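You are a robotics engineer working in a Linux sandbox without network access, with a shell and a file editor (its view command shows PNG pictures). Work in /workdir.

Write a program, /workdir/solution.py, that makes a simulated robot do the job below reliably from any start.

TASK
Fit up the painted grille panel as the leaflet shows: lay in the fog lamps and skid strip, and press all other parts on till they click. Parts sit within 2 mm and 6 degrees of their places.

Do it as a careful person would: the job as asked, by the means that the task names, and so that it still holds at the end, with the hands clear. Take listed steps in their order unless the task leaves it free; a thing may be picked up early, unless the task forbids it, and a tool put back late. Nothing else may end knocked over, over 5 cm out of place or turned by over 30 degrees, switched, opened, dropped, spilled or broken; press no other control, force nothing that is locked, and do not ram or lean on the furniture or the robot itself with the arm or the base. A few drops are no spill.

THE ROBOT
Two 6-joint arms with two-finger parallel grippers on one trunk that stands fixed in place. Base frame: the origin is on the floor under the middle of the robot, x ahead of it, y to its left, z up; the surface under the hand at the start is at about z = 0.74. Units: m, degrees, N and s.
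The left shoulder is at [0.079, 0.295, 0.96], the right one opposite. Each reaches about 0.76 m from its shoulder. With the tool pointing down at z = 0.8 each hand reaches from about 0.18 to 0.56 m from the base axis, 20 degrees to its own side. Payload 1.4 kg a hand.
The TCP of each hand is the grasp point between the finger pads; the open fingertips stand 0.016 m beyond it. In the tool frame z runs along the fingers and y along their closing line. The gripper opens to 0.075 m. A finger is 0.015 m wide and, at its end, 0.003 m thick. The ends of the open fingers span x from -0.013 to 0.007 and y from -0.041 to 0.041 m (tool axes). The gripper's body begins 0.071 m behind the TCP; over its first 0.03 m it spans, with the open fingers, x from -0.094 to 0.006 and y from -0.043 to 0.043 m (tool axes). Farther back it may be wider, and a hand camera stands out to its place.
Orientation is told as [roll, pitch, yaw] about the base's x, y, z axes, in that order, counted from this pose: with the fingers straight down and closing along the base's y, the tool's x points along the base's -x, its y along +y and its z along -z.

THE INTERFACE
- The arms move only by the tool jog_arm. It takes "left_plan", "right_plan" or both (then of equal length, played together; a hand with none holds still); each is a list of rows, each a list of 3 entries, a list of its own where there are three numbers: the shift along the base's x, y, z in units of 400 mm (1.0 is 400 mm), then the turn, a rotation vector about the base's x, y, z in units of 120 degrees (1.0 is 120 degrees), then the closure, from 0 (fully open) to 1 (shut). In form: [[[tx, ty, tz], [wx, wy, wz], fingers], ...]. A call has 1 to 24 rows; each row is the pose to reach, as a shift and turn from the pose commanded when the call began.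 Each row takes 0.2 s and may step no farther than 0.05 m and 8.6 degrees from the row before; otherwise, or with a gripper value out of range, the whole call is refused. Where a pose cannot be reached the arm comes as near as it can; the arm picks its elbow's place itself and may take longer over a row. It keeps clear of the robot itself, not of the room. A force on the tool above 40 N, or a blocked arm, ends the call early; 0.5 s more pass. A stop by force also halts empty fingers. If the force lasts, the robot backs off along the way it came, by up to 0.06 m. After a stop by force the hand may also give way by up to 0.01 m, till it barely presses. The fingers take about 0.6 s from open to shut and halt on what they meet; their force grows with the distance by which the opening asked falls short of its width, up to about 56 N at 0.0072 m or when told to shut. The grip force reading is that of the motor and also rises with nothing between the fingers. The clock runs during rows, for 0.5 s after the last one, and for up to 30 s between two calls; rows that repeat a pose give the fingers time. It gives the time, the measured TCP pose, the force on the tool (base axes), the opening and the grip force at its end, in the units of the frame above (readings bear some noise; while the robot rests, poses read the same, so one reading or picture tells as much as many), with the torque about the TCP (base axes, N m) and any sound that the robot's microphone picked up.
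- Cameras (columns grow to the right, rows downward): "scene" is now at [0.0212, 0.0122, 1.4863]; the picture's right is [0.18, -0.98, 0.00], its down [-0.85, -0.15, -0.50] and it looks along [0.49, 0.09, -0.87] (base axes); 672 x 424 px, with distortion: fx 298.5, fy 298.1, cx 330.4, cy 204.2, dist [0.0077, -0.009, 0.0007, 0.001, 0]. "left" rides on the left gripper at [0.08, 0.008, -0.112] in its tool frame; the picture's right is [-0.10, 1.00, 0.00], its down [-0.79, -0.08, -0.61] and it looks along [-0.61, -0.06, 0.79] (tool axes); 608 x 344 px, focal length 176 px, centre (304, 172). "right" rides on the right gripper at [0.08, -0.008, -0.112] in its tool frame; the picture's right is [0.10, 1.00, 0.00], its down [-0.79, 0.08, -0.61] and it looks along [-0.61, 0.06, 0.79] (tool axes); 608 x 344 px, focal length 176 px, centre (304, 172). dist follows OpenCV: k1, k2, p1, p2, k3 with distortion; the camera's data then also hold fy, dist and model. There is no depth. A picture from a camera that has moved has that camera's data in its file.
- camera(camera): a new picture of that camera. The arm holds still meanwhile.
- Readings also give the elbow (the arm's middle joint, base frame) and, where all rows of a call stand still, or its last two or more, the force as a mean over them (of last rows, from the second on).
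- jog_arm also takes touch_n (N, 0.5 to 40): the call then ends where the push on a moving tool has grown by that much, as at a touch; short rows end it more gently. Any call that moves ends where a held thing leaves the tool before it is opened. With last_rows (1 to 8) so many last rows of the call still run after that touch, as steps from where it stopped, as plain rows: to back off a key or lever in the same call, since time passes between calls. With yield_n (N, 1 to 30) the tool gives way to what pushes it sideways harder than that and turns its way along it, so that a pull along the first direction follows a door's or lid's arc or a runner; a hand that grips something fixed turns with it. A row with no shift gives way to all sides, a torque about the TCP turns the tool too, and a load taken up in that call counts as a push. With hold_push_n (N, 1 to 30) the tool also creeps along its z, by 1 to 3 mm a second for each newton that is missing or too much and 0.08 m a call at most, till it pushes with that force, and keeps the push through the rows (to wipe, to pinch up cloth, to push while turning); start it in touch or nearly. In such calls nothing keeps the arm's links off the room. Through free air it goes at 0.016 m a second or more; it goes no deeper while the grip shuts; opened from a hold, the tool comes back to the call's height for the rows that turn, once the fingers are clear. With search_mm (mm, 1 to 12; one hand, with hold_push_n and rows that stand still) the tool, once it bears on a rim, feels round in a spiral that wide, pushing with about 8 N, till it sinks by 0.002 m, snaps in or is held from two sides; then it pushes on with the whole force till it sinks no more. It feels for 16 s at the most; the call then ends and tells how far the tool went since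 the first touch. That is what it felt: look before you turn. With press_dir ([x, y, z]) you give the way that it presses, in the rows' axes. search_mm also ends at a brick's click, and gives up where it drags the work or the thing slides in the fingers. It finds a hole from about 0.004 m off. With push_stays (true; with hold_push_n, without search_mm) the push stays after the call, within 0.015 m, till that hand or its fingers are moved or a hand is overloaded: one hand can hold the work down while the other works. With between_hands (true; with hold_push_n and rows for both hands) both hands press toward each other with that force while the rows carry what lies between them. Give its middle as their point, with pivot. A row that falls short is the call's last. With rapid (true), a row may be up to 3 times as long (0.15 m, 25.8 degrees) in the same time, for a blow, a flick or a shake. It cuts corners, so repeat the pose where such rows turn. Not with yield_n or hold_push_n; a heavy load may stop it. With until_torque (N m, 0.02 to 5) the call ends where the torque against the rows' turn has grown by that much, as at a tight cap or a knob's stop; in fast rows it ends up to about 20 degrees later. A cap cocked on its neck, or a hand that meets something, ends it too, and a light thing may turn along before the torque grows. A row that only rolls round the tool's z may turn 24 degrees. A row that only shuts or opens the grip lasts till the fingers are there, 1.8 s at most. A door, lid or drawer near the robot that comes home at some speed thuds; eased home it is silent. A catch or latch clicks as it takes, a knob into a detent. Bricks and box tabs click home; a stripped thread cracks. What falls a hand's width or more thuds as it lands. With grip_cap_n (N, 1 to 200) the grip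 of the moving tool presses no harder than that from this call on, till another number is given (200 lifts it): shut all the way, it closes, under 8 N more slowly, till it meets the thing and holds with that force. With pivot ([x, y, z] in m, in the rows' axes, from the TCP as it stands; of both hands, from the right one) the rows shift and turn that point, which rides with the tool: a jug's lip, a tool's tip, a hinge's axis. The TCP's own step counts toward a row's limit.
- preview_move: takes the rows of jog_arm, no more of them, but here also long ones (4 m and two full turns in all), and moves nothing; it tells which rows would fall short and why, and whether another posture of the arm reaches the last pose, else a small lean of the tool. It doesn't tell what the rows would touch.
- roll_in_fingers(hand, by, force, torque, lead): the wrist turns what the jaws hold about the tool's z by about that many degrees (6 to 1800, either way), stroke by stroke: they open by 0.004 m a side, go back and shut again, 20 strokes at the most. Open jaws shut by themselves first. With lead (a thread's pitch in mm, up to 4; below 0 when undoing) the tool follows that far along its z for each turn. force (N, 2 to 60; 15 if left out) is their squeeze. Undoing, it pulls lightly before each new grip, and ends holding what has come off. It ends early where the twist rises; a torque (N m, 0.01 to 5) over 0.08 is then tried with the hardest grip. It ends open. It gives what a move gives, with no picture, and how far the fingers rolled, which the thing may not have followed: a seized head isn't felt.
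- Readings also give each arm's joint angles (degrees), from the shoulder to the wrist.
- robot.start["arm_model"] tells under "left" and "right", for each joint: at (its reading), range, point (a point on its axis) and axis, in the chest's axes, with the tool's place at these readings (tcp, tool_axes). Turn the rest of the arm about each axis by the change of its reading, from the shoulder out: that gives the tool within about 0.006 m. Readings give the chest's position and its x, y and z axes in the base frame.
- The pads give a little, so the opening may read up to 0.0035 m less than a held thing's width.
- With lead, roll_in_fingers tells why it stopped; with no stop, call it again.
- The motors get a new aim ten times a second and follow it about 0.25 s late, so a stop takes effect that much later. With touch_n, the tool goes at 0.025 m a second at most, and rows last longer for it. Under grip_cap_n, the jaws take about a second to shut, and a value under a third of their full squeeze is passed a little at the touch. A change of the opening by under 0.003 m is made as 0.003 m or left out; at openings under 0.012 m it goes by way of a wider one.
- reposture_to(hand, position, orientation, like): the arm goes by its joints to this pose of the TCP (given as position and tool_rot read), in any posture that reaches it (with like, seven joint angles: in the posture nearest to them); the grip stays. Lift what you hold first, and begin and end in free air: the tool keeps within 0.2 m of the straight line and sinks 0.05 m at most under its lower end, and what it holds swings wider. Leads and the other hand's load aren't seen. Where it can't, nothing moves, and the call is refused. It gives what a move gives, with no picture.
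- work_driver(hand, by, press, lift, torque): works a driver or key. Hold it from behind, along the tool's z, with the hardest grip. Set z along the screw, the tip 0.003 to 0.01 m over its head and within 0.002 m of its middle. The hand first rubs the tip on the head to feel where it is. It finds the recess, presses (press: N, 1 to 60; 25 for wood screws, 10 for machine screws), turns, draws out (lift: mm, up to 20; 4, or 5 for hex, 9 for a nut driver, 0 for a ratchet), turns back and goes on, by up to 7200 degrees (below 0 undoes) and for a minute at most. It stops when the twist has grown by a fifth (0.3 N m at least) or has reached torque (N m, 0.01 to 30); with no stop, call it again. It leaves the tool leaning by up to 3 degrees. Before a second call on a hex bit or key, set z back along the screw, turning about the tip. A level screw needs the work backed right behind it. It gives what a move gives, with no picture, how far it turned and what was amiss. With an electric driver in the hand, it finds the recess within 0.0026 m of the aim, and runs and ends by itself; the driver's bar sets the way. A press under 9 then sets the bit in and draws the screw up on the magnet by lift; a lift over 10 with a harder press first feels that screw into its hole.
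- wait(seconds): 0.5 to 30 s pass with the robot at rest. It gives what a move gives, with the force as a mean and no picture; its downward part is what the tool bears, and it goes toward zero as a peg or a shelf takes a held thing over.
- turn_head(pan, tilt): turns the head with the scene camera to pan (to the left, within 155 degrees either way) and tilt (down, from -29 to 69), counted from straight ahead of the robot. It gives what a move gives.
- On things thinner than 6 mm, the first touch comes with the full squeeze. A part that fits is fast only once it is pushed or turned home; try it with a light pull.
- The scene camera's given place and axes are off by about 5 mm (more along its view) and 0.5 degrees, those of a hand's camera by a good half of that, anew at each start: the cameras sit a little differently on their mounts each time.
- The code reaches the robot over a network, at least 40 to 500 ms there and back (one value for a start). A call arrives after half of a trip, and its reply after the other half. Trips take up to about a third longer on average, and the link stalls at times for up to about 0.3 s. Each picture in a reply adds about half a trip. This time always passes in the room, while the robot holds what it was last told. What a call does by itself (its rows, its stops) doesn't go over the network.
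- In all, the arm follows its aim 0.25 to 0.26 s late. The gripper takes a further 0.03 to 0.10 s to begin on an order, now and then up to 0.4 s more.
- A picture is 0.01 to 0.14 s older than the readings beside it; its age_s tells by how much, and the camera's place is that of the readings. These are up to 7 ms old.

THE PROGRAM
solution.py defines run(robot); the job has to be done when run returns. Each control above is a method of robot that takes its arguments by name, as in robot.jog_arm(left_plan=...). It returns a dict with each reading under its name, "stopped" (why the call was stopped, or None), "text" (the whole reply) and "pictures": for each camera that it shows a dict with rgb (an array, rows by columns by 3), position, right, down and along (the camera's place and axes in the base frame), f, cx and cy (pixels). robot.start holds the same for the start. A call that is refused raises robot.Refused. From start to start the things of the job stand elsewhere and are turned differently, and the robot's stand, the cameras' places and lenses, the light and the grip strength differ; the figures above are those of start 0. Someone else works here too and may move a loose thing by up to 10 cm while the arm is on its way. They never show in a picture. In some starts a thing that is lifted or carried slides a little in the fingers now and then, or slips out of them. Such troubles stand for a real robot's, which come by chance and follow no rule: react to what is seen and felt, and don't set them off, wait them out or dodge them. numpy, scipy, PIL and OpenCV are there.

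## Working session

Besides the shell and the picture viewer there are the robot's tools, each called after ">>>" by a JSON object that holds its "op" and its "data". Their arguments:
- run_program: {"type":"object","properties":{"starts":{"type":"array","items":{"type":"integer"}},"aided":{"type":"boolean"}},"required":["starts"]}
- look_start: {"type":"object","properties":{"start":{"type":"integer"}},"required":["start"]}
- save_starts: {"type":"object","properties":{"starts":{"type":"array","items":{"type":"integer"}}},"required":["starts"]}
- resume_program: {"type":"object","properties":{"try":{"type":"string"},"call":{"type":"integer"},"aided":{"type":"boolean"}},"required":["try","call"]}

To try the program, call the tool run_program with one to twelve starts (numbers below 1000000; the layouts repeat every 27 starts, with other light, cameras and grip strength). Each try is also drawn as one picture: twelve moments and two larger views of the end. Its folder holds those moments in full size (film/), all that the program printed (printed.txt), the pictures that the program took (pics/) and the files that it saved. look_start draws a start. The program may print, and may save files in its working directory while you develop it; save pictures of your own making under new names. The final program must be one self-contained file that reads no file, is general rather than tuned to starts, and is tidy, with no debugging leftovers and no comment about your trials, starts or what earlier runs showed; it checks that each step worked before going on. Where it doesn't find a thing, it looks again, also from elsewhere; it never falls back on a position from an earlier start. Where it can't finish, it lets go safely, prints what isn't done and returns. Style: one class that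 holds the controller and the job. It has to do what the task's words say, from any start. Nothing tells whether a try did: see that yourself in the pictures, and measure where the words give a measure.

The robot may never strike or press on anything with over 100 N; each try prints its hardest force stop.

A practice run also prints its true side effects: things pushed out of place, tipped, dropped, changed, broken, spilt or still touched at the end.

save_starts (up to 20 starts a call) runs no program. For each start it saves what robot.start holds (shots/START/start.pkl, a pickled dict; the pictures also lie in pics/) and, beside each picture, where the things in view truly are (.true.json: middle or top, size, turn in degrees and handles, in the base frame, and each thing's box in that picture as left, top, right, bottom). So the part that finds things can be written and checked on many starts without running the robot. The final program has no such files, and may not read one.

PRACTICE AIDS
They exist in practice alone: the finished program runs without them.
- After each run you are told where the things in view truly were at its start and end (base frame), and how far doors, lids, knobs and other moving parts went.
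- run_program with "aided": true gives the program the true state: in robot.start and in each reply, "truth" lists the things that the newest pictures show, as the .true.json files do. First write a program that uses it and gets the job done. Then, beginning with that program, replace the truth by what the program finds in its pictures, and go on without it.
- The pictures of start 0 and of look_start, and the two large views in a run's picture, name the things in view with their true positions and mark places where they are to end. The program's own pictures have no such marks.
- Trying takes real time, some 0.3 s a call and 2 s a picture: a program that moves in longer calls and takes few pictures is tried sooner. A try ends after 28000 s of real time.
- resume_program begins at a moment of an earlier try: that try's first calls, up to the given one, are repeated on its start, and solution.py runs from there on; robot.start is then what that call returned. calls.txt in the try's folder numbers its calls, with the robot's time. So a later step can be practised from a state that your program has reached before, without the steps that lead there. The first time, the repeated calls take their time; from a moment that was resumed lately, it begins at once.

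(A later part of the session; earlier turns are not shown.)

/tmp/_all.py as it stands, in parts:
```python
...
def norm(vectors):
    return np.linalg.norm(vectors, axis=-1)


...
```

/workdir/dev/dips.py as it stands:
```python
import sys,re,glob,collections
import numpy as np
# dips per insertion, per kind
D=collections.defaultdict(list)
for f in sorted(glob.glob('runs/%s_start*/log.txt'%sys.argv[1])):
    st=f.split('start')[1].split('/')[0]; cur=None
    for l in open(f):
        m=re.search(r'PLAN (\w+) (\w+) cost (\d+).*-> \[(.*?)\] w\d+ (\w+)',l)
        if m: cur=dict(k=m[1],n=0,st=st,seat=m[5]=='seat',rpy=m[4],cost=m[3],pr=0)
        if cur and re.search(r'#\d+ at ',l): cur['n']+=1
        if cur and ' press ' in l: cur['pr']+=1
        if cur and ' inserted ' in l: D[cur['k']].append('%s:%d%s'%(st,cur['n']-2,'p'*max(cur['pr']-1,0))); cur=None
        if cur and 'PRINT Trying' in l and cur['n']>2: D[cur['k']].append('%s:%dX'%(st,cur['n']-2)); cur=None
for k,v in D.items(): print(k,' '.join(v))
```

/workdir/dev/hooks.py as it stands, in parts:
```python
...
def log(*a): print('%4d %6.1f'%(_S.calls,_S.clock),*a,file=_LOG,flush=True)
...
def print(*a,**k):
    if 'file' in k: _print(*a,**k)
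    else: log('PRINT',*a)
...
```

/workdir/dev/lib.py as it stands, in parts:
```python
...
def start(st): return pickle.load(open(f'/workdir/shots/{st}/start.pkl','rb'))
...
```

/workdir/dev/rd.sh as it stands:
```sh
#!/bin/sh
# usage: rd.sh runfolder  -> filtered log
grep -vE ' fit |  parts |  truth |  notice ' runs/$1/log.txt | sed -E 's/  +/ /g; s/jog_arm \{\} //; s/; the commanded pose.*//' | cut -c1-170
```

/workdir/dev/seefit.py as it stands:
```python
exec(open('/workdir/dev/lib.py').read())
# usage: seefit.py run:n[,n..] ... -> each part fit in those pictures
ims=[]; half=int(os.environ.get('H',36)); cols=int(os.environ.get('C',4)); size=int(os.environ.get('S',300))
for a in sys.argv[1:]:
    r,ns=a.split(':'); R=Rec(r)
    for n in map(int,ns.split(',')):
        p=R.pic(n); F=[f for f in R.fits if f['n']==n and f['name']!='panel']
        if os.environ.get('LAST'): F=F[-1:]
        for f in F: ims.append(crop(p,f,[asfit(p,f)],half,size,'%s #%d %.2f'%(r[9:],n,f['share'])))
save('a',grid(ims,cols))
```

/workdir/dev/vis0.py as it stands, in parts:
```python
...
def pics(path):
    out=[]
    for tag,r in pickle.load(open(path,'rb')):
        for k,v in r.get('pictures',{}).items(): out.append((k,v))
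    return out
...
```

View /workdir/v/a.png

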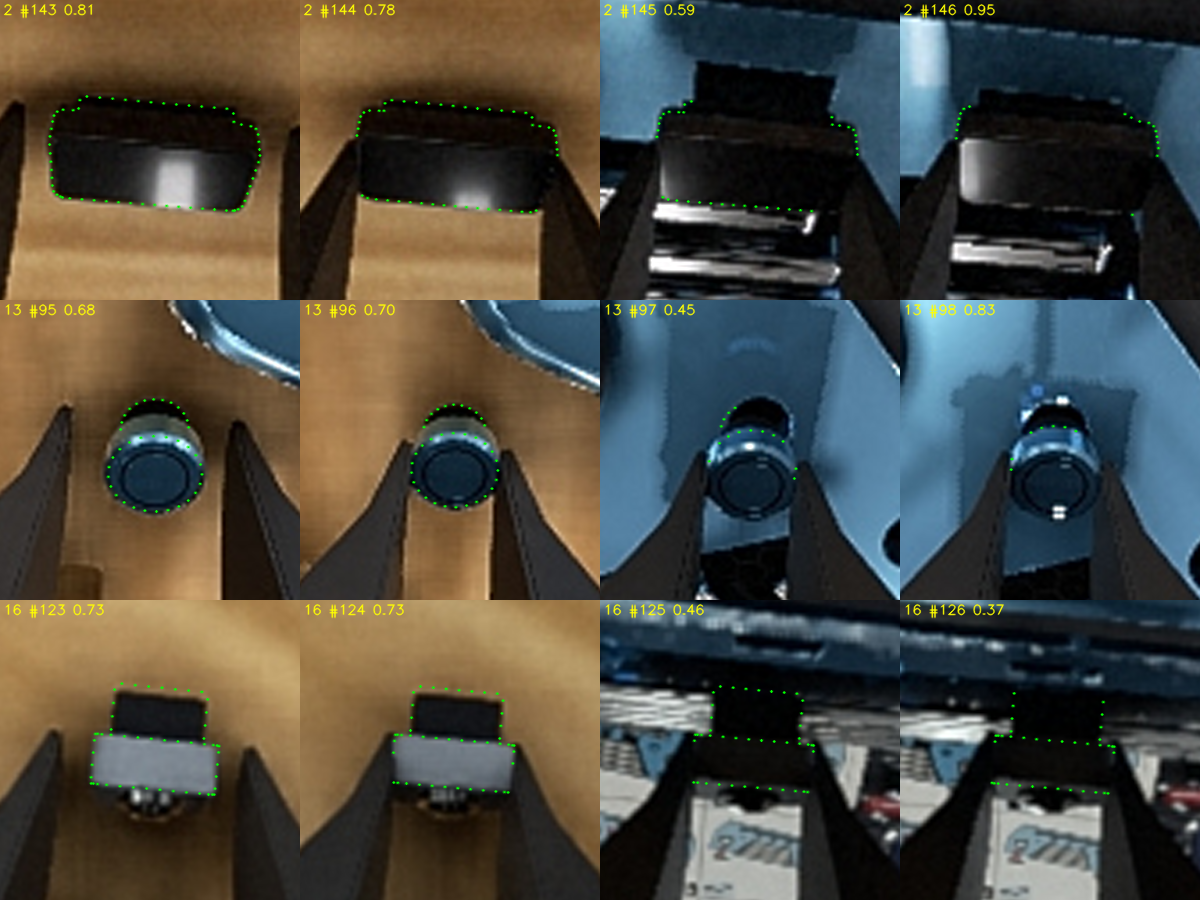

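```bash
cd /workdir && grep -E "left the tool|thud|pop" runs/01[0-4]_*/log.txt | sed -E 's/  +/ /g; s/jog_arm \{\} //' | cut -c1-190; echo; dev/rd.sh 014_start16 | grep -B8 -A3 "left the tool" | head -14 | cut -c1-160; echo; dev/rd.sh 014_start9 | head -62 | cut -c1-150 | sed -E 's/grip \[[^]]*\]//'
```

```text
runs/014_start13/log.txt: 507 952.3 F [-2.2, -1.8, -1.6] w 0.0228 heard: pop
runs/014_start16/log.txt: 423 746.2 F [1.1, -2.0, 0.1] w 0.0 stopped in row 3 (right hand): the held thing left the tool; the commanded pose is now the measured one stopped in row 3 (right h
runs/014_start16/log.txt: 423 746.2 PRINT Trying again: the right arm was held up: stopped in row 3 (right hand): the held thing left the tool; the commanded pose is now the measured one.
runs/014_start22/log.txt: 98 210.1 F [1.5, 0.4, 1.5] w 0.0 stopped in row 3 (right hand): the held thing left the tool; the commanded pose is now the measured one stopped in row 3 (right han
runs/014_start22/log.txt: 98 210.1 PRINT Trying again: the right arm was held up: stopped in row 3 (right hand): the held thing left the tool; the commanded pose is now the measured one.

 400 705.9 #115 at [-0. -0.4 0.1 0. 0.2 0.1] grip [-2. -0.2 0.3 -0.1 -0.8 -0. ] Fz 6 true-ref [-0.9 3.7 1.5] yaw -111 tilt 1
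 403 710.6 F [-1.7, 0.0, 19.6] w 0.03 heard: snap
 404 712.6 press () True
 404 712.6 inserted tow True
 406 716.1 DONE towing eye cover
 406 716.1 PLAN cam right cost 43 at [ 442.7 -302.7] [ 0 0 -50] -> [ 0 0 -84] w27 STOP [ 241.7 -595.5]
 409 725.5 inspected #116 True true-ref [-1.7 3. -0. ] yaw 139 tilt 90
 421 739.8 picked #119 gap 25.5 grip [-1.5 0.7 -0. 0.4 -0.2 0.6] true-ref [-1.5 3.8 -0.1] yaw 139 tilt 90
 423 746.2 F [1.1, -2.0, 0.1] w 0.0 stopped in row 3 (right hand): the held thing left the tool
 423 746.2 PRINT Trying again: the right arm was held up: stopped in row 3 (right hand): the held thing left the tool
 428 754.2 SURVEY #120 {'cam': 2, 'rivet': -2} block 1
 428 754.2 PLAN cam right cost 19 at [ 312.3 -557.9] [ 0 34 13] -> [ 0 -56 -5] w26 seat
 430 760.6 inspected #121 True true-ref [1.7 4.6 0. ] yaw 107 tilt 74

 5 13.0 SURVEY #1 {'radar': 1, 'rivet': -1} block 1
 33 74.0 PLAN s4 right cost 67 at [381. 136.5] [ 0 -36 88] -> [-24 -34 103] w12 seat
 35 78.1 PRINT Trying again: the longest chrome slat isn't where it was.
 41 91.8 SURVEY #15 {'radar': 1, 'rivet': -1} block 1
 41 91.8 PLAN s4 right cost 67 at [379.5 136.5] [ 0 -32 87] -> [-23 -30 101] w12 seat
 44 103.3 PRINT Trying again: the longest chrome slat isn't where it was.
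 50 117.1 SURVEY #17 {'radar': 1, 'rivet': -1} block 1
 50 117.1 PLAN s4 right cost 68 at [379.5 135. ] [ 0 -36 87] -> [-29 -32 106] w12 seat
 53 129.0 inspected #18 True true-ref [3.9 1.2 0. ] yaw 87 tilt 0
 63 140.4 picked #21 gap 10.9  true-ref [3.2 1.5 0.8] yaw 87 tilt 0
 65 145.7 #22 at [-0.6 -8.3 19.6 0.4 0.5 -0.3]  Fz -0 true-ref [ 2.8 1.1 22.4] yaw 89 tilt 24
 67 147.3 #23 at [-1.3 -3.3 10.3 0.2 0.4 -0.2]  Fz -1 true-ref [ 1.8 0.1 11.4] yaw 89 tilt 24
 69 150.2 #24 at [-0.2 -3.2 3.9 -0.1 0.3 -0.3]  Fz 8 true-ref [4.8 1.1 5.4] yaw 89 tilt 24
 71 153.3 #25 at [ 0.1 -1.4 1.9 -0.3 -0.1 -0.2]  Fz 6 true-ref [3.8 1.1 2.4] yaw 89 tilt 24
 72 155.0 inserted s4 False
 74 158.6 push_home
 81 173.8 F [-7.6, -3.1, 1.5] w 0.0 stopped in row 7 (right hand): the arm was blocked (hand on something outside)
 81 173.8 PRINT Trying again: the right arm was held up: stopped in row 7 (right hand): the arm was blocked (hand on something outside)
 87 186.0 SURVEY #27 {} block 1
 87 186.0 DONE longest chrome slat
 87 186.0 PLAN s3 right cost 54 at [ 412.5 -123. ] [ 0 -36 92] -> [-20 -34 101] w12 seat
 90 196.0 inspected #28 True true-ref [ 4.4 -24.1 -0. ] yaw -87 tilt 0
 101 208.8 picked #31 gap 10.9  true-ref [ 4. -23.6 -0. ] yaw -87 tilt 0
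 103 213.8 #32 at [-1.5 -3.7 22.1 0.2 0.2 0.2]  Fz 0 true-ref [ 0.9 -25.2 21.8] yaw -90 tilt 16
 105 215.7 #33 at [-1.4 -2.2 12.3 0.1 0.6 0.2]  Fz 0 true-ref [ 1.9 -25.2 12.8] yaw -90 tilt 16
 107 218.5 #34 at [ 0.8 -4.1 4.7 0.3 0.1 -2. ]  Fz 6 true-ref [ 4.9 -22.2 3.8] yaw -92 tilt 16
 109 221.3 #35 at [-0.9 2.5 2. -0.9 4.4 2.5]  Fz 7 true-ref [ 1.9 -23.2 3.8] yaw -90 tilt 17
 110 222.9 inserted s3 False
 112 226.5 push_home
 119 241.7 F [-4.8, -1.7, 3.9] w 0.0 stopped in row 6 (right hand): the arm was blocked (hand on something outside)
 119 241.7 PRINT Trying again: the right arm was held up: stopped in row 6 (right hand): the arm was blocked (hand on something outside)
 125 254.2 SURVEY #37 {'radar': 1, 'rivet': -2} block 1
 125 254.2 DONE long chrome slat
 125 254.2 PLAN s2 right cost 39 at [ 367.5 -123. ] [ 0 36 89] -> [ 10 36 -85] w12 seat
 128 265.8 inspected #38 True true-ref [3.1 1.2 0. ] yaw -91 tilt 0
 138 277.2 picked #41 gap 11.2  true-ref [2.9 1.4 0.2] yaw -91 tilt 0
 141 285.8 #42 at [ 2.4 4.2 20.8 -0.4 -0.1 0.1]  Fz -1 true-ref [ 5.9 0.5 22.3] yaw 90 tilt 8
 143 287.4 #43 at [ 2.3 3.1 9.9 0.1 -0.2 0.5]  Fz -0 true-ref [ 5.9 0.5 11.3] yaw 90 tilt 8
 145 290.2 #44 at [-0. 0.8 3.6 0. 0.6 0.1]  Fz 4 true-ref [3.9 2.5 4.3] yaw 89 tilt 8
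 147 293.2 #45 at [ 0.1 1.3 3.8 -0.3 1.3 -0.6]  Fz 4 true-ref [4.9 2.5 4.3] yaw 89 tilt 8
 148 296.0 F [0.5, -0.5, -0.3] w 0.0112 stopped in row 10 (right hand): the force on the tool passed its limit at 40 N (the readings are from after th
 148 296.0 PRINT Trying again: the right arm was held up: stopped in row 10 (right hand): the force on the tool passed its limit at 40 N (the readings
 152 306.1 #46 at [ 136.5 -225.5 14.7 0.9 12.4 178.4]  Fz 0 
 160 323.1 SURVEY #47 {'radar': 1, 'rivet': -1} block 1
 160 323.1 PLAN s2 right cost 39 at [ 372. -120.] [ 0 -36 89] -> [-10 -36 95] w12 seat
 163 332.8 inspected #48 True true-ref [2.6 1.7 0. ] yaw -91 tilt 0
 175 346.7 picked #51 gap 10.9  true-ref [ 3.9 2.5 -0.1] yaw -91 tilt 0
 177 351.5 #52 at [-4.3 -5.9 22.1 0.5 0.1 -1.3]  Fz -0 true-ref [ 4.9 -1.5 22.3] yaw -92 tilt 8
 179 353.4 #53 at [-1.6 -1.3 12.6 0.4 -0.3 -0.4]  Fz -0 true-ref [ 1.9 1.5 11.3] yaw -91 tilt 8
 181 356.2 #54 at [-0.7 -1.7 4.4 -0.3 0.5 0.3]  Fz 5 true-ref [3.9 2.5 4.3] yaw -90 tilt 8
 183 359.2 #55 at [-0.8 -1.7 1. 0. -0.8 -0.1]  Fz 4 true-ref [3.9 2.5 1.3] yaw -91 tilt 8
 184 360.9 inserted s2 False
 186 364.5 push_home
 192 377.2 F [0.1, -0.3, 20.7] w 0.0 heard: snap
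 193 381.6 press () True
 194 383.0 pushed True
 194 383.0 DONE short chrome slat
 194 383.0 PLAN s1 left cost 23 at [441. 100.5] [ 0 24 88] -> [-4 24 88] w12 seat
 199 398.3 inspected #57 True true-ref [3.1 0.5 0. ] yaw -92 tilt 0
 203 403.6 PRINT Trying again: the fingers met something beside the shortest chrome slat.
 209 415.2 SURVEY #59 {'radar': 1, 'rivet': -1} block 1
 209 415.2 PLAN s1 right cost 26 at [441. 100.5] [ 0 -36 88] -> [ -5 -36 92] w12 seat
```

```bash
cd /workdir && cat > dev/rs.sh <<'E'
#!/bin/sh
# usage: rs.sh runfolder -> only troubles, with the plan they belong to
/workdir/dev/rd.sh $1 | sed -E 's/Trying again: //; s/stopped in row [0-9]+ \((left|right) hand\): //; s/the (left|right) arm was held up: //; s/\(the readings.*//' | awk '/PLAN/{p=$0; sub(/^ *[0-9]+ [0-9.]+ PLAN /,"",p)} /inspected|picked|inserted|push_home|LOOKROUND|SURVEY/{s=$3" "$4} /PLAN/{s="plan"} / at \[.*grip/{s="at "$3} /PRINT/{sub(/PRINT /,""); print $0" <"s"> "p; p=""} /GAVEUP|LOOKROUND|END|Error|pop|thud/{print}' | cut -c1-210
E
chmod +x dev/rs.sh; for s in 9 22 3 5; do echo "== $s"; dev/rs.sh 014_start$s | uniq -f2 -c | cut -c5- | tail -n +$([ $s = 9 ] && echo 6 || echo 1) | head -22; done
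```

```text
== 9
  1  203 403.6 the fingers met something beside the shortest chrome slat. <inspected #57> s1 left cost 23 at [441. 100.5] [ 0 24 88] -> [-4 24 88] w12 seat
  1  212 426.0 the shortest chrome slat isn't where it was. <plan> s1 right cost 26 at [441. 100.5] [ 0 -36 88] -> [ -5 -36 92] w12 seat
  1  347 680.0 the lamp ring isn't where it was. <plan> ring left cost 300 at [760.5 363. ] [ 28 -51 -39] -> [ 28 -51 -115] w59 STOP [407.1 -17.1]
  1  356 706.1 the lamp ring isn't where it was. <plan> ring left cost 368 at [760.5 363. ] [ 29 -49 -35] -> [ 29 -49 -130] w59 STOP [ 383.3 -100.4]
  1  365 732.5 the lamp ring isn't where it was. <plan> ring left cost 419 at [760.5 363. ] [ 30 -51 -43] -> [ 30 -51 -115] w60 STOP [407.4 32.1]
  1  374 758.4 the lamp ring isn't where it was. <plan> ring left cost 446 at [760.5 363. ] [ 29 -51 -31] -> [ 29 -51 -116] w60 STOP [394.1 -55. ]
  1  383 784.5 the lamp ring isn't where it was. <plan> ring left cost 505 at [760.5 363. ] [ 29 -50 -37] -> [ 29 -50 -121] w59 STOP [393.6 -46.9]
  1  392 810.3 the lamp ring isn't where it was. <plan> ring left cost 543 at [759. 363.] [-40 -38 66] -> [-40 -38 10] w56 STOP [363.4 -63.4]
  1  401 836.6 the lamp ring isn't where it was. <plan> ring left cost 544 at [760.5 363. ] [ 31 -50 -49] -> [ 31 -50 -131] w58 STOP [ 360.8 -125. ]
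  1  410 862.8 the lamp ring isn't where it was. <plan> ring left cost 600 at [760.5 363. ] [ 29 -50 -36] -> [ 29 -50 -105] w59 STOP [ 413.2 -116.4]
  1  419 888.7 the lamp ring isn't where it was. <plan> ring left cost 562 at [762. 363.] [-39 -40 67] -> [-39 -40 -24] w57 STOP [ 407.6 -154.6]
  1  428 914.2 the lamp ring isn't where it was. <plan> ring left cost 601 at [760.5 363. ] [ 28 -51 -26] -> [ 28 -51 -134] w58 STOP [ 367.8 -100.9]
  1  441 946.4 the fingers met something beside the lamp ring. <inspected #116> ring left cost 617 at [760.5 363. ] [ 37 -48 -67] -> [ 37 -48 -127] w58 STOP [ 411.6 -214. ]
  1  441 946.4 GAVEUP lamp ring
  1  476 1005.5 the arm was blocked (hand on something outside) <push_home > run left cost 49 at [420. 484.5] [ 0 4 144] -> [-20 4 88] w16 seat
  1  710 1432.7 the fingers missed the radar cover. <inspected #182> radar right cost 275 at [ 756. -226.5] [-22 -51 59] -> [-22 -51 88] w48 STOP [364.5 185. ]
  1  719 1457.8 the radar cover isn't where it was. <plan> radar right cost 375 at [ 777. -217.5] [-43 -42 79] -> [-43 -42 122] w26 STOP [377.6 156.2]
  1  735 1493.0 the fingers missed the radar cover. <inspected #188> radar right cost 420 at [ 777. -217.5] [-43 -42 75] -> [-43 -42 94] w25 STOP [420.8 139.6]
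  1  744 1517.4 the radar cover isn't where it was. <plan> radar right cost 524 at [ 781.5 -222. ] [-48 -39 70] -> [-48 -39 57] w27 STOP [407.7 119.3]
  1  785 1600.8 the fingers missed the radar cover. <inspected #199> radar left cost 2 at [375.6 191.5] [ 0 12 -76] -> [ 0 12 89] w24 seat
  1  801 1630.2 the fingers missed the radar cover. <inspected #203> radar left cost 3 at [388.5 202.5] [ 0 16 109] -> [ 0 16 89] w24 seat
  1  942 1890.9 END real 1501 cpu 148
== 22
  1  69 152.9 the fingers met something beside the long chrome slat. <inspected #22> s3 right cost 60 at [459. -61.5] [-4 20 91] -> [ 13 20 -84] w12 seat
  1  98 210.1 the held thing left the tool <at #31> s3 right cost 68 at [459. -61.5] [ 13 23 -82] -> [ 13 23 -83] w12 seat
  1  104 223.5 LOOKROUND long chrome slat
  1  149 386.5 no long chrome slat is in sight. <LOOKROUND long> 
  1  154 398.9 LOOKROUND long chrome slat
  1  199 561.8 no long chrome slat is in sight. <LOOKROUND long> 
  1  204 574.2 LOOKROUND long chrome slat
  1  249 736.7 no long chrome slat is in sight. <LOOKROUND long> 
  1  254 749.3 LOOKROUND long chrome slat
  1  299 911.8 no long chrome slat is in sight. <LOOKROUND long> 
  1  304 924.1 LOOKROUND long chrome slat
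  1  349 1086.3 no long chrome slat is in sight. <LOOKROUND long> 
  1  354 1098.8 LOOKROUND long chrome slat
  1  399 1261.0 no long chrome slat is in sight. <LOOKROUND long> 
  1  399 1261.0 GAVEUP long chrome slat
  1  399 1261.0 LOOKROUND short chrome slat
  1  476 1488.4 the force on the tool passed its limit at 42 N  <push_home > s2 right cost 22 at [ 375. -226.5] [ 0 16 91] -> [ 8 16 -86] w12 seat
  1  482 1502.0 LOOKROUND shortest chrome slat
  1  587 1777.5 the fog lamp isn't where it was. <plan> fog left cost 52 at [732. 229.5] [ 0 -52 0] -> [ 0 -52 5] w48 STOP [423. -77.3]
  1  596 1805.2 the fog lamp isn't where it was. <plan> fog left cost 89 at [733.5 229.5] [ 0 -56 -35] -> [ 0 -56 -101] w48 STOP [394.1 -55. ]
  1  605 1833.9 the fog lamp isn't where it was. <plan> fog left cost 117 at [732. 229.5] [ 0 -48 7] -> [ 0 -48 4] w48 STOP [389.8 84.5]
  1  614 1862.6 the fog lamp isn't where it was. <plan> fog left cost 150 at [732. 229.5] [ 0 -52 -30] -> [ 0 -52 -24] w48 STOP [363.4 -63.4]
== 3
  1  153 267.4 the fog lamp isn't where it was. <plan> fog left cost 25 at [735. 304.5] [ 0 -52 -9] -> [ 0 -52 21] w48 seat
  1  162 289.9 the fog lamp isn't where it was. <plan> fog left cost 68 at [735. 304.5] [ 0 -48 3] -> [ 0 -48 36] w48 seat
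  1  171 316.2 the fog lamp isn't where it was. <plan> fog left cost 88 at [733.5 303. ] [ 0 -56 -32] -> [ 0 -56 21] w48 seat
  1  180 343.0 the fog lamp isn't where it was. <plan> fog left cost 139 at [735. 304.5] [ 0 -56 -39] -> [ 0 -56 21] w48 seat
  1  209 396.1 the fog lamp is out of reach. <inserted fog> fog left cost 167 at [735. 304.5] [ 0 -48 -5] -> [ 0 -48 36] w48 seat
  1  215 411.3 the fog lamp is out of reach. <SURVEY #61> 
  1  217 417.4 the fog lamp is out of reach. <SURVEY #62> 
  1  219 423.8 the fog lamp is out of reach. <SURVEY #63> 
  1  221 429.9 the fog lamp is out of reach. <SURVEY #64> 
  1  223 436.2 the fog lamp is out of reach. <SURVEY #65> 
  1  225 442.6 LOOKROUND fog lamp
  1  270 588.6 no fog lamp is in sight. <LOOKROUND fog> 
  1  270 588.6 GAVEUP fog lamp
  1  427 875.4 the parking sensor isn't where it was. <plan> sens right cost 0 at [ 327. -399.] [ 0 0 77] -> [ 0 0 -84] w22 seat
  1  440 909.7 the fingers met something beside the parking sensor. <inspected #118> sens right cost 385 at [702. 0.] [-43 -1 125] -> [-43 -1 144] w27 STOP [342. 269.]
  1  446 924.1 LOOKROUND parking sensor
  1  487 1055.9 the parking sensor isn't where it was. <plan> sens right cost 0 at [ 328.5 -397.5] [ 0 0 -98] -> [ 0 0 -84] w22 seat
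  1  492 1066.0 LOOKROUND parking sensor
  1  514 1141.8 out of reach. <LOOKROUND parking> 
  1  520 1153.4 LOOKROUND parking sensor
  1  568 1291.7 the fingers missed the parking sensor. <inspected #144> sens right cost 0 at [ 328.5 -396. ] [ 0 0 -7] -> [ 0 0 -84] w22 seat
  1  580 1320.3 the fingers met something beside the parking sensor. <inspected #148> sens left cost 411 at [709.5 3. ] [ 45 -10 -124] -> [ 45 -10 -78] w27 STOP [411.4 260.9]
== 5
  1  310 572.3 the shortest chrome slat doesn't go in. <at #69> s1 left cost 15 at [414. 114.] [ 0 -32 -78] -> [ 0 -32 -89] w12 seat
  1  718 1280.2 the parking sensor doesn't go in. <at #178> sens right cost 0 at [ 334.5 -223.5] [ 0 0 -91] -> [ 0 0 121] w22 seat
  1  857 1522.4 END real 1500 cpu 73
```

```bash
cd /workdir && cat > dev/pics.py <<'E'
import sys,cv2,numpy as np,os
# usage: pics.py run:n[,n] ...
ims=[]; C=int(os.environ.get('C',2)); Z=float(os.environ.get('Z',1))
for a in sys.argv[1:]:
    r,ns=a.split(':')
    for n in map(int,ns.split(',')):
        im=cv2.imread('/workdir/runs/%s/i%03d.jpg'%(r,n))
        if os.environ.get('B'): x0,y0,x1,y1=map(int,os.environ['B'].split(',')); im=im[y0:y1,x0:x1]
        im=cv2.resize(im,None,fx=Z,fy=Z,interpolation=cv2.INTER_CUBIC if Z>1 else cv2.INTER_AREA); cv2.putText(im,'%s #%d'%(r[9:],n),(3,14),0,.5,(0,255,255),1,cv2.LINE_AA); ims.append(im)
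h,w=max(i.shape[0] for i in ims),max(i.shape[1] for i in ims)
ims=[cv2.copyMakeBorder(i,0,h-i.shape[0],0,w-i.shape[1],0) for i in ims]; ims+=[0*ims[0]]*(-len(ims)%C)
os.system('rm -f /workdir/v/a.png'); cv2.imwrite('/workdir/v/a.png',np.vstack([np.hstack(ims[i:i+C]) for i in range(0,len(ims),C)]))
E
python3 dev/pics.py 014_start3:1 014_start9:1 014_start22:1 014_start12:1 014_start18:1 014_start10:1
```

```text
(no output)
```

View /workdir/v/a.png

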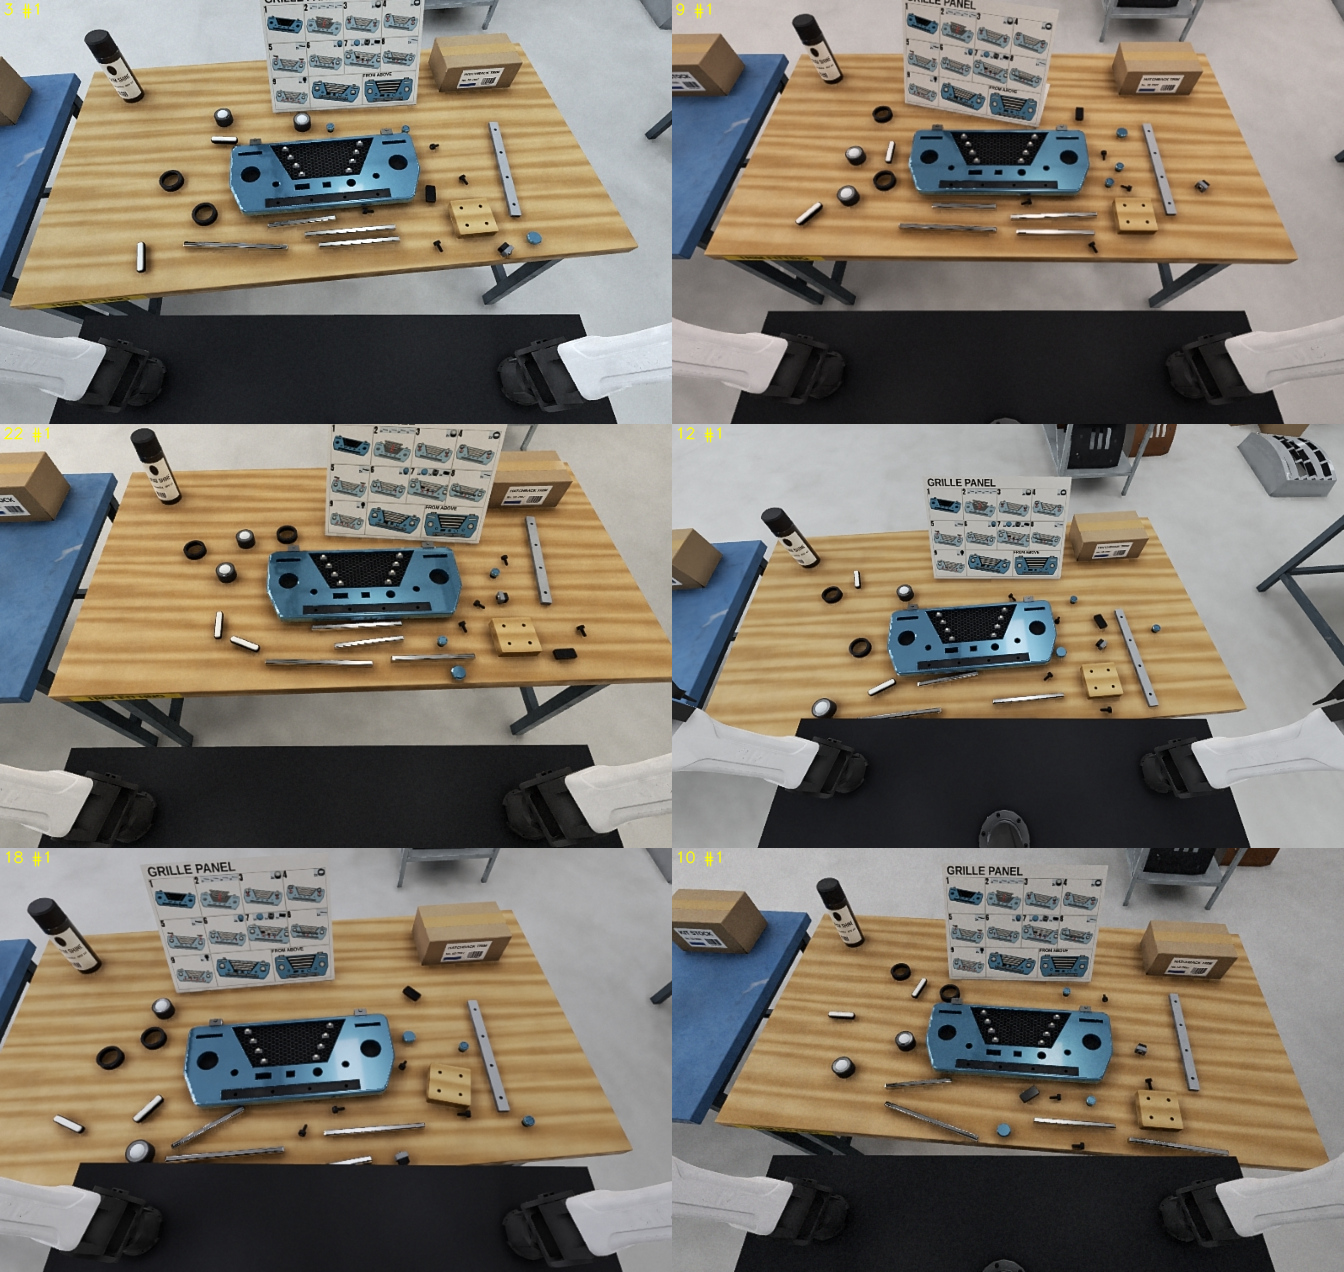

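```bash
cd /workdir && for s in 10 12 18; do echo "== $s"; grep -m1 "  parts" runs/014_start$s/log.txt | grep -oE "s[1-4][^ ]*" | tr '\n' ' '; echo; python3 -c "
import json
print([(t['name'][:8],t['centre'][:2],t['yaw']) for t in json.load(open('shots/$s/pics/000_scene.true.json'))['things'] if 'slat' in t['name']])"; dev/rs.sh 014_start$s | head -13; done
```

```text
== 10
s1(0.36,0.21)q1.3 s2(0.26,-0.16)q1.4 s4(0.27,0.17)q1.4 s1(0.21,-0.36)q1.1 
[('longest ', [0.266, 0.169], 70.0), ('long chr', [0.209, -0.386], -98.0), ('short ch', [0.261, -0.162], -94.0), ('shortest', [0.361, 0.209], -84.0)]
 34 81.4 LOOKROUND longest chrome slat
 112 295.6 LOOKROUND long chrome slat
 159 456.2 no long chrome slat is in sight. <LOOKROUND long> s4 right cost 31 at [267. 168.] [ 0 -24 70] -> [ 0 -24 86] w12 seat
 164 467.2 LOOKROUND long chrome slat
 209 623.0 no long chrome slat is in sight. <LOOKROUND long> 
 214 634.4 LOOKROUND long chrome slat
 259 790.1 no long chrome slat is in sight. <LOOKROUND long> 
 264 800.9 LOOKROUND long chrome slat
 309 955.7 no long chrome slat is in sight. <LOOKROUND long> 
 314 966.6 LOOKROUND long chrome slat
 359 1122.1 no long chrome slat is in sight. <LOOKROUND long> 
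 364 1133.1 LOOKROUND long chrome slat
 409 1288.3 no long chrome slat is in sight. <LOOKROUND long> 
== 12
s1(0.29,0.15)q1.0 s2(0.24,-0.07)q1.5 
[('longest ', [0.194, 0.277], -83.0), ('long chr', [0.18, 0.02], -89.0), ('short ch', [0.238, -0.065], -84.0), ('shortest', [0.291, 0.147], -78.0)]
 33 73.3 LOOKROUND longest chrome slat
 80 232.8 no longest chrome slat is in sight. <LOOKROUND longest> 
 85 243.4 LOOKROUND longest chrome slat
 130 396.6 no longest chrome slat is in sight. <LOOKROUND longest> 
 135 407.2 LOOKROUND longest chrome slat
 180 560.5 no longest chrome slat is in sight. <LOOKROUND longest> 
 185 571.0 LOOKROUND longest chrome slat
 230 724.2 no longest chrome slat is in sight. <LOOKROUND longest> 
 235 734.7 LOOKROUND longest chrome slat
 280 887.5 no longest chrome slat is in sight. <LOOKROUND longest> 
 285 898.3 LOOKROUND longest chrome slat
 330 1051.2 no longest chrome slat is in sight. <LOOKROUND longest> 
 335 1061.7 LOOKROUND longest chrome slat
== 18
s3(0.26,-0.09)q1.3 s1(0.26,0.26)q1.1 s2(0.21,0.19)q1.2 
[('longest ', [0.205, 0.218], -85.0), ('long chr', [0.259, -0.089], -85.0), ('short ch', [0.181, 0.012], 101.0), ('shortest', [0.261, 0.262], 121.0)]
 33 82.1 LOOKROUND longest chrome slat
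 80 253.3 no longest chrome slat is in sight. <LOOKROUND longest> 
 85 265.0 LOOKROUND longest chrome slat
 130 429.3 no longest chrome slat is in sight. <LOOKROUND longest> 
 135 441.2 LOOKROUND longest chrome slat
 180 604.5 no longest chrome slat is in sight. <LOOKROUND longest> 
 185 616.3 LOOKROUND longest chrome slat
 230 779.5 no longest chrome slat is in sight. <LOOKROUND longest> 
 235 791.3 LOOKROUND longest chrome slat
 280 955.3 no longest chrome slat is in sight. <LOOKROUND longest> 
 285 967.3 LOOKROUND longest chrome slat
 330 1130.9 no longest chrome slat is in sight. <LOOKROUND longest> 
 335 1142.8 LOOKROUND longest chrome slat
```

```bash
cd /workdir && grep "notice" runs/014_start12/log.txt | head -4 | cut -c1-250; grep "notice" runs/014_start18/log.txt | head -4 | cut -c1-250;  grep "notice" runs/014_start10/log.txt | sed -n '4p;8p' | cut -c1-250; python3 dev/pics.py 014_start12:14,15,16 014_start18:14,15,16 014_start10:17,21
```

```text
  38   90.6   notice #14 rivet(0.56,-0.03)q1.3 rivet(0.30,-0.12)q0.9 s1(0.29,0.14)q0.9 rivet(0.20,0.17)q0.2 s1(0.18,0.04)q0.3
  43  109.4   notice #15 rivet(0.56,-0.03)q1.4 rivet(0.48,-0.17)q1.4 tow(0.37,-0.17)q1.2 rivet(0.37,-0.15)q0.3 s1(0.29,0.14)q0.7 rivet(0.30,-0.12)q1.5 s2(0.24,-0.07)q1.6 cam(0.17,-0.08)q0.5
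  48  127.1   notice #16 fog(0.57,0.31)q1.6 ring(0.38,0.41)q1.2 s1(0.29,0.14)q1.0 run(0.27,0.32)q1.3 s2(0.19,0.30)q0.8
  53  143.4   notice #17 sens(0.55,-0.23)q1.7 rivet(0.48,-0.17)q1.0 radar(0.47,-0.30)q1.4 cam(0.39,-0.29)q1.4 tow(0.37,-0.17)q1.1 rivet(0.30,-0.13)q1.5 cam(0.24,-0.14)q0.4 strip(0.37,-0.38)q1.6 rivet(0.21,-0.27)q1.1
  38  100.8   notice #14 rivet(0.30,-0.02)q1.3 cam(0.25,-0.11)q0.6 rivet(0.26,0.06)q1.6 s1(0.21,0.18)q0.9
  43  120.8   notice #15 tow(0.48,-0.19)q1.2 rivet(0.41,-0.17)q1.3 rivet(0.30,-0.02)q1.2 s2(0.26,-0.10)q1.4 cam(0.20,-0.14)q0.3 s1(0.18,-0.00)q0.4
  48  139.6   notice #16 rivet(0.56,0.40)q1.1 rivet(0.48,0.40)q1.1 run(0.30,0.39)q1.2 s1(0.26,0.26)q1.3 s1(0.20,0.25)q1.0 fog(0.21,0.39)q1.2
  53  157.6   notice #17 rivet(0.61,-0.22)q0.9 tow(0.48,-0.19)q1.4 sens(0.46,-0.32)q1.6 strip(0.45,-0.37)q1.6 rivet(0.29,-0.29)q1.1 s1(0.26,-0.12)q1.2
  54  151.0   notice #17 rivet(0.63,-0.29)q0.9 cam(0.46,-0.36)q1.4 rivet(0.36,-0.36)q1.4 rivet(0.33,-0.13)q1.4 sens(0.31,-0.21)q1.5 s1(0.26,-0.18)q1.3 s1(0.21,-0.36)q1.0
  74  218.0   notice #21 s1(0.54,-0.49)q1.0 rivet(0.36,-0.36)q1.1 tow(0.36,-0.47)q0.8 cam(0.39,-0.47)q0.0 cam(0.19,-0.48)q0.4
```

View /workdir/v/a.png

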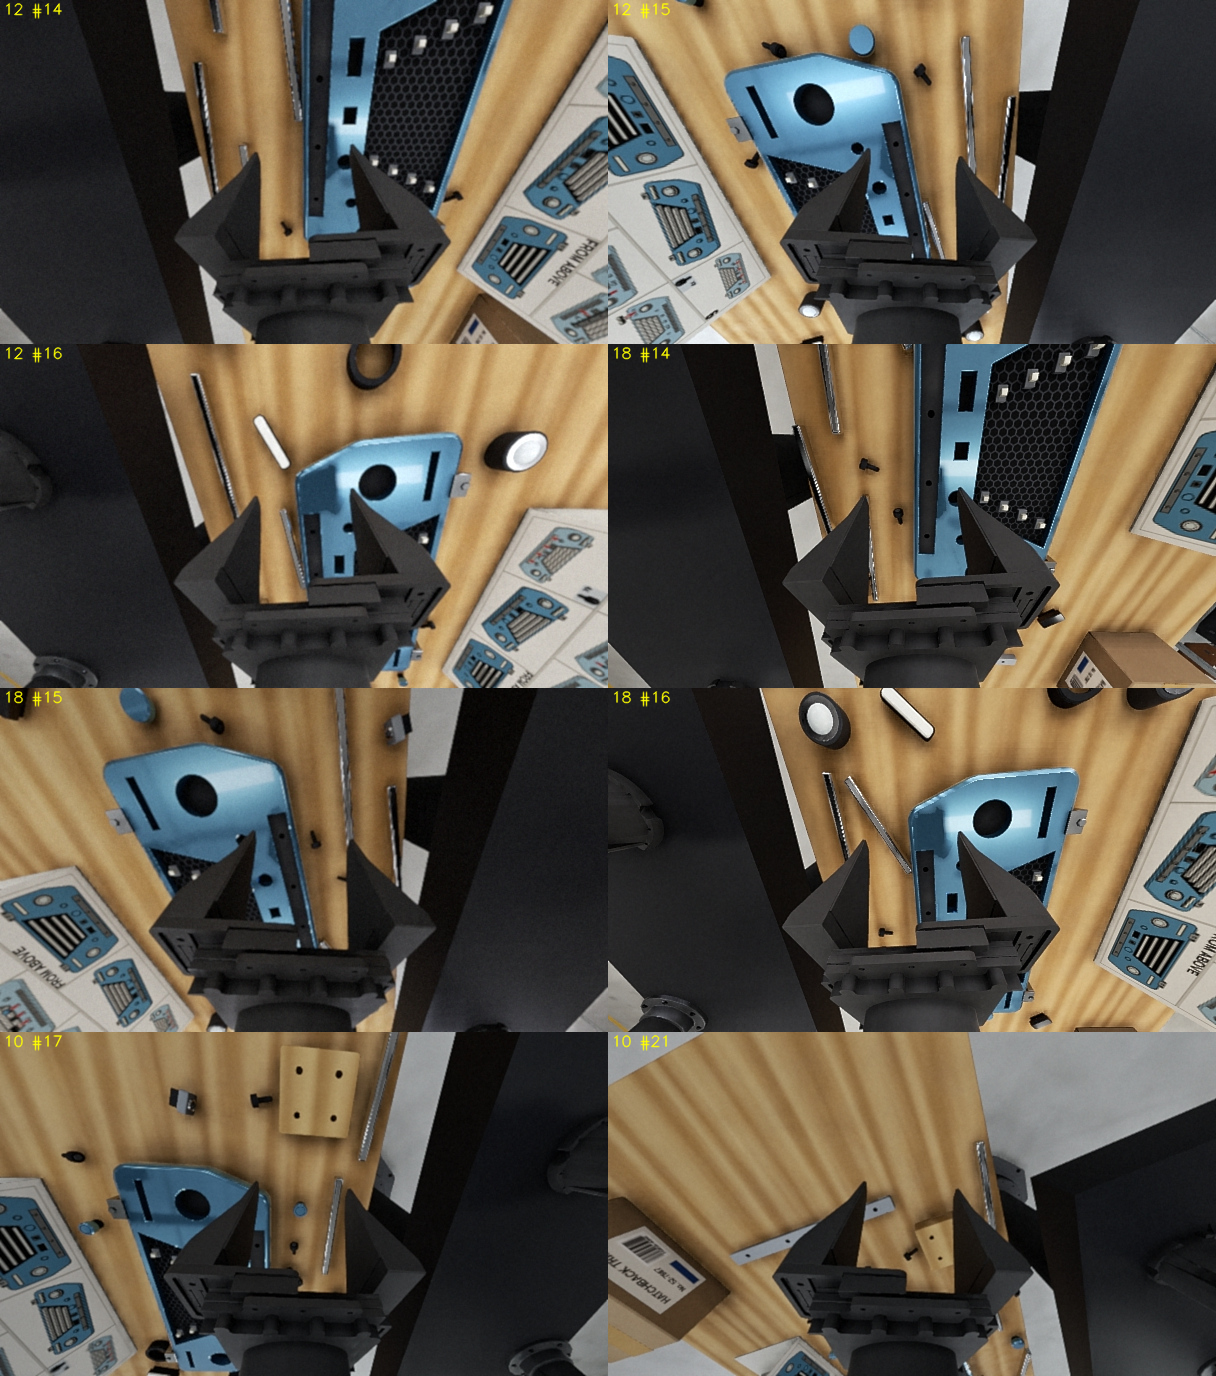

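```bash
cd /workdir && grep -l "left the tool" runs/*/*.txt | head; cat > dev/moves.py <<'E'
import pickle,glob,sys,numpy as np,re
np.set_printoptions(precision=3,suppress=True)
for d in sorted(glob.glob('runs/%s_start*'%sys.argv[1])):
    R=pickle.load(open(d+'/rec.pkl','rb')); P=[r for r in R if r['what']=='pic']
    L=open(d+'/log.txt').read().split('\n'); plans=[(int(l.split()[0]),l.split()[3]) for l in L if ' PLAN ' in l]
    known={}
    SH={'longest':'s4','long':'s3','short':'s2','shortest':'s1','fog':'fog','lamp':'ring','running':'run','parking':'sens','towing':'tow','front':'cam','radar':'radar','skid':'strip','push':'rivet'}
    for p in P:
        recent=[k for c,k in plans if c<=p['call']][-2:]
        for t in p['truth']:
            k=SH.get(t['name'].split()[0],t['name']); c=np.array(t['centre'])
            old=known.setdefault(k,[])
            if not old or min(np.linalg.norm(c-o) for o in old)>.004:
                if old and p['n']>1 and k not in recent and k!='rivet' and c[2]<.765: print(d[5:],'#%d'%p['n'],k,c,'nearest old %.3f'%min(np.linalg.norm(c-o) for o in old),recent)
                old.append(c)
E
python3 dev/moves.py 014; echo; grep -h "inspected" runs/014*/log.txt | grep False | head; dev/rd.sh 014_start2 | grep -B2 -A4 "running lamp isn't" | cut -c1-150
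```

```text
runs/009_start13/log.txt
runs/014_start16/log.txt
runs/014_start22/log.txt
014_start5 #40 ring [0.527 0.293 0.749] nearest old 0.092 ['s2', 's1']

 706 1234.2  inspected #189 False 
 198  444.3  inspected #59 False true-ref [ 6.8 -1.7  0. ] yaw -33 tilt 0
 294 519.0 #85 at [ 1.8 -1.8 20.6 0.1 -0.4 0.5] grip [-0. 0.2 3.6 0.5 -0. -0.6] Fz 0 true-ref [ 2.7 -1.8 23.5] yaw -129 tilt 10
 298 526.1 PLAN run right cost 6 at [316.6 -95. ] [ 0 4 51] -> [ 0 4 -85] w16 seat
 303 543.1 PRINT Trying again: the running lamp isn't where it was.
 309 557.0 SURVEY #87 {'radar': 1, 'rivet': -1} block 1
 309 557.0 PLAN run right cost 20 at [318. -97.5] [ 0 -32 50] -> [ 0 -32 95] w16 seat
 312 567.0 inspected #88 True true-ref [-0.2 -1.5 -0.5] yaw -129 tilt 0
 324 581.5 picked #91 gap 14.6 grip [-0.3 -0.1 0.5 0.1 0.1 0.3] true-ref [-0.1 -2. 0.9] yaw -129 tilt 0
```

```bash
cd /workdir && for s in 2 3 6 9 13 22; do grep -B3 "isn't where" runs/014_start$s/log.txt | grep -E "notice|fit .*slat" | sed -E "s/^ *[0-9]+ +[0-9.]+ +/$s /" | cut -c1-120; done | awk '!($1==9 && NR>13 && NR<21)'; Z=.7 C=3 python3 dev/pics.py 014_start2:86 014_start3:45,116 014_start6:166,168 014_start9:14,28,96 014_start22:164
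```

```text
2 notice #86 rivet(0.37,-0.15)q1.2 s1(0.35,-0.06)q0.6
3 notice #46 
3 notice #48 
3 notice #50 run(0.65,0.30)q1.1
3 notice #52 run(0.65,0.30)q1.1
3 notice #116 tow(0.43,-0.44)q1.1 tow(0.46,-0.45)q0.2 tow(0.36,-0.47)q1.9 tow(0.33,-0.39)q1.2
3 notice #129 tow(0.43,-0.44)q0.7 tow(0.36,-0.47)q1.2 tow(0.33,-0.40)q1.2
3 notice #194 rivet(0.64,-0.28)q0.9 rivet(0.52,-0.34)q1.3 radar(0.48,-0.25)q0.9 rivet(0.34,-0.25)q1.7
3 notice #215 tow(0.43,-0.44)q0.8 sens(0.33,-0.39)q1.0
3 notice #217 tow(0.33,-0.39)q1.3
3 notice #219 rivet(0.42,-0.44)q0.7 tow(0.33,-0.39)q1.2
3 notice #221 rivet(0.34,-0.25)q1.5 sens(0.33,-0.39)q0.9
6 notice #166 radar(0.65,-0.20)q1.3 sens(0.60,-0.19)q0.6
6 notice #168 radar(0.65,-0.20)q1.1
6 notice #181 radar(0.65,-0.20)q1.4 sens(0.60,-0.19)q0.7
9 notice #100 rivet(0.82,0.29)q0.5
9 notice #102 
9 notice #104 rivet(0.83,0.29)q0.5
9 notice #106 cam(0.84,0.31)q0.3 rivet(0.83,0.29)q0.3
9 notice #108 cam(0.83,0.29)q0.5
9 notice #110 rivet(0.83,0.30)q0.7
9 notice #112 cam(0.84,0.31)q0.3
9 notice #114 rivet(0.82,0.29)q0.5
9 notice #186 cam(0.76,-0.23)q1.2
9 notice #192 s1(0.81,-0.19)q0.7
13 notice #159 radar(0.44,-0.24)q0.7
22 notice #143 radar(0.74,0.13)q1.1 rivet(0.72,0.35)q1.3
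22 notice #145 radar(0.74,0.13)q0.9
22 notice #147 rivet(0.74,0.14)q1.3 radar(0.70,0.35)q1.2
22 notice #149 ring(0.76,0.12)q1.0
```

View /workdir/v/a.png

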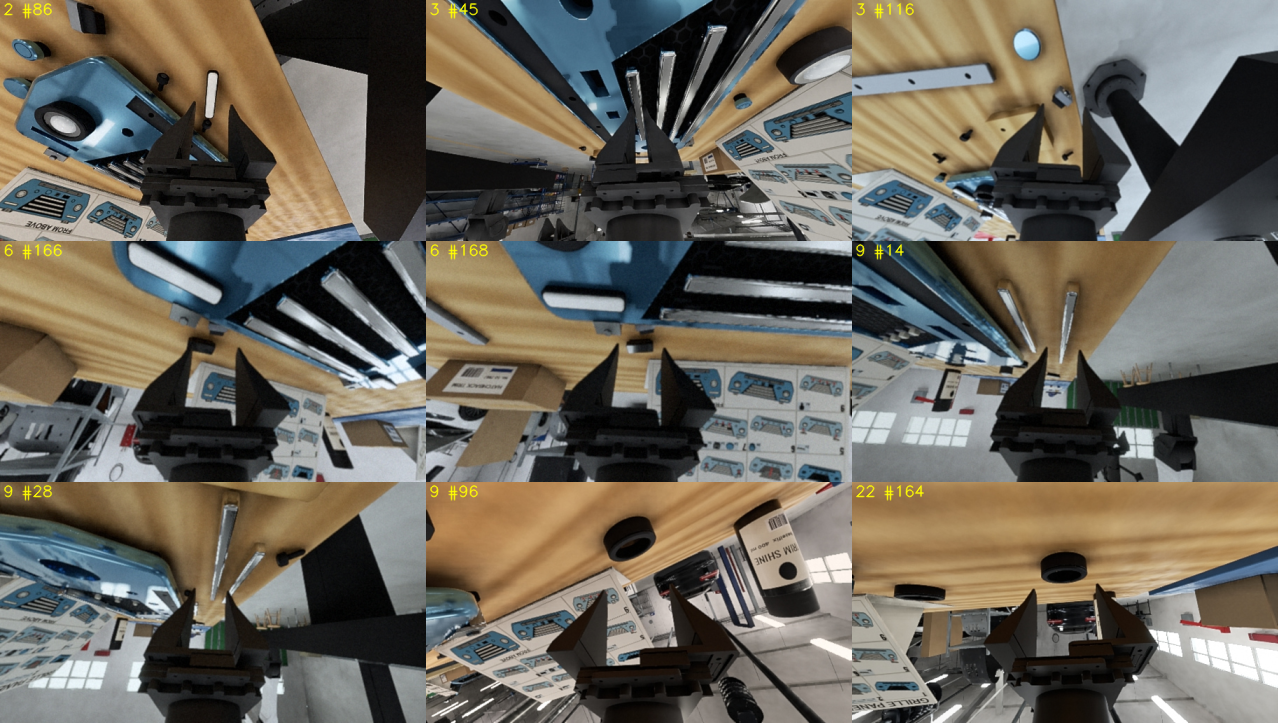

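```bash
cd /workdir
sed -n 76,83p runs/014_start9/calls.txt | cut -c1-260; ls runs/014_start9 | grep -v jpg; ls runs/014_start9/pics | head -4; grep -B3 -A3 "left the tool" runs/009_start13/log.txt | cut -c1-200 | head -12; python3 - <<'E'
import pickle
r=pickle.load(open('/workdir/shots/0/start.pkl','rb'))
m=r['arm_model']['left']
print(m.keys() if isinstance(m,dict) else m)
for j in m['joints']: print(j)
E
```

```text
76 163.1 s camera
77 164.5 s jog_arm
78 166.1 s jog_arm
79 168.9 s jog_arm
80 171.3 s jog_arm
81 173.8 s jog_arm
82 175.6 s jog_arm
83 177.4 s jog_arm
calls.txt
film
film.png
log.txt
pics
printed.txt
rec.pkl
solution.py
000_left.json
000_left.png
000_right.json
000_right.png
 145  272.3       #63 fit panel share 0.97 len 251 surprise 2.5
 145  272.3       #63 fit long chrome slat share 0.74 len 54 surprise 1.1
 145  272.3 lifted [ 2.5  0.5  1.4 -0.4 -0.5  0.1] est-true [ 6.6  5.6 -1.5] yaw -98.0 tilt 1 z [0.763, 0.779]
 146  274.8     jog_arm {} F [0.6, -0.1, 0.1] w 0.0 stopped in row 4 (left hand): the held thing left the tool; the commanded pose is now the measured one left joints allow a turn about the tool's z o
 146  274.8 FAIL the left arm was held up: stopped in row 4 (left hand): the held thing left the tool; the commanded pose is now the measured one
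 147  276.3     jog_arm {} F [0.5, 0.2, -0.4] w 0.07  left joints allow a turn about the tool's z of: [70.0, -170.0]
 148  277.4     jog_arm {} F [-0.9, 0.6, -0.7] w 0.07  left joints allow a turn about the tool's z of: [70.0, -170.0]
 148  277.4 PART fog lamp left 0 [   0    0 -102] [  0   0 -33]
dict_keys(['at', 'range', 'point', 'axis', 'slides', 'tcp', 'tool_axes'])Traceback (most recent call last):
  File "<stdin>", line 5, in <module>
KeyError: 'joints'
```

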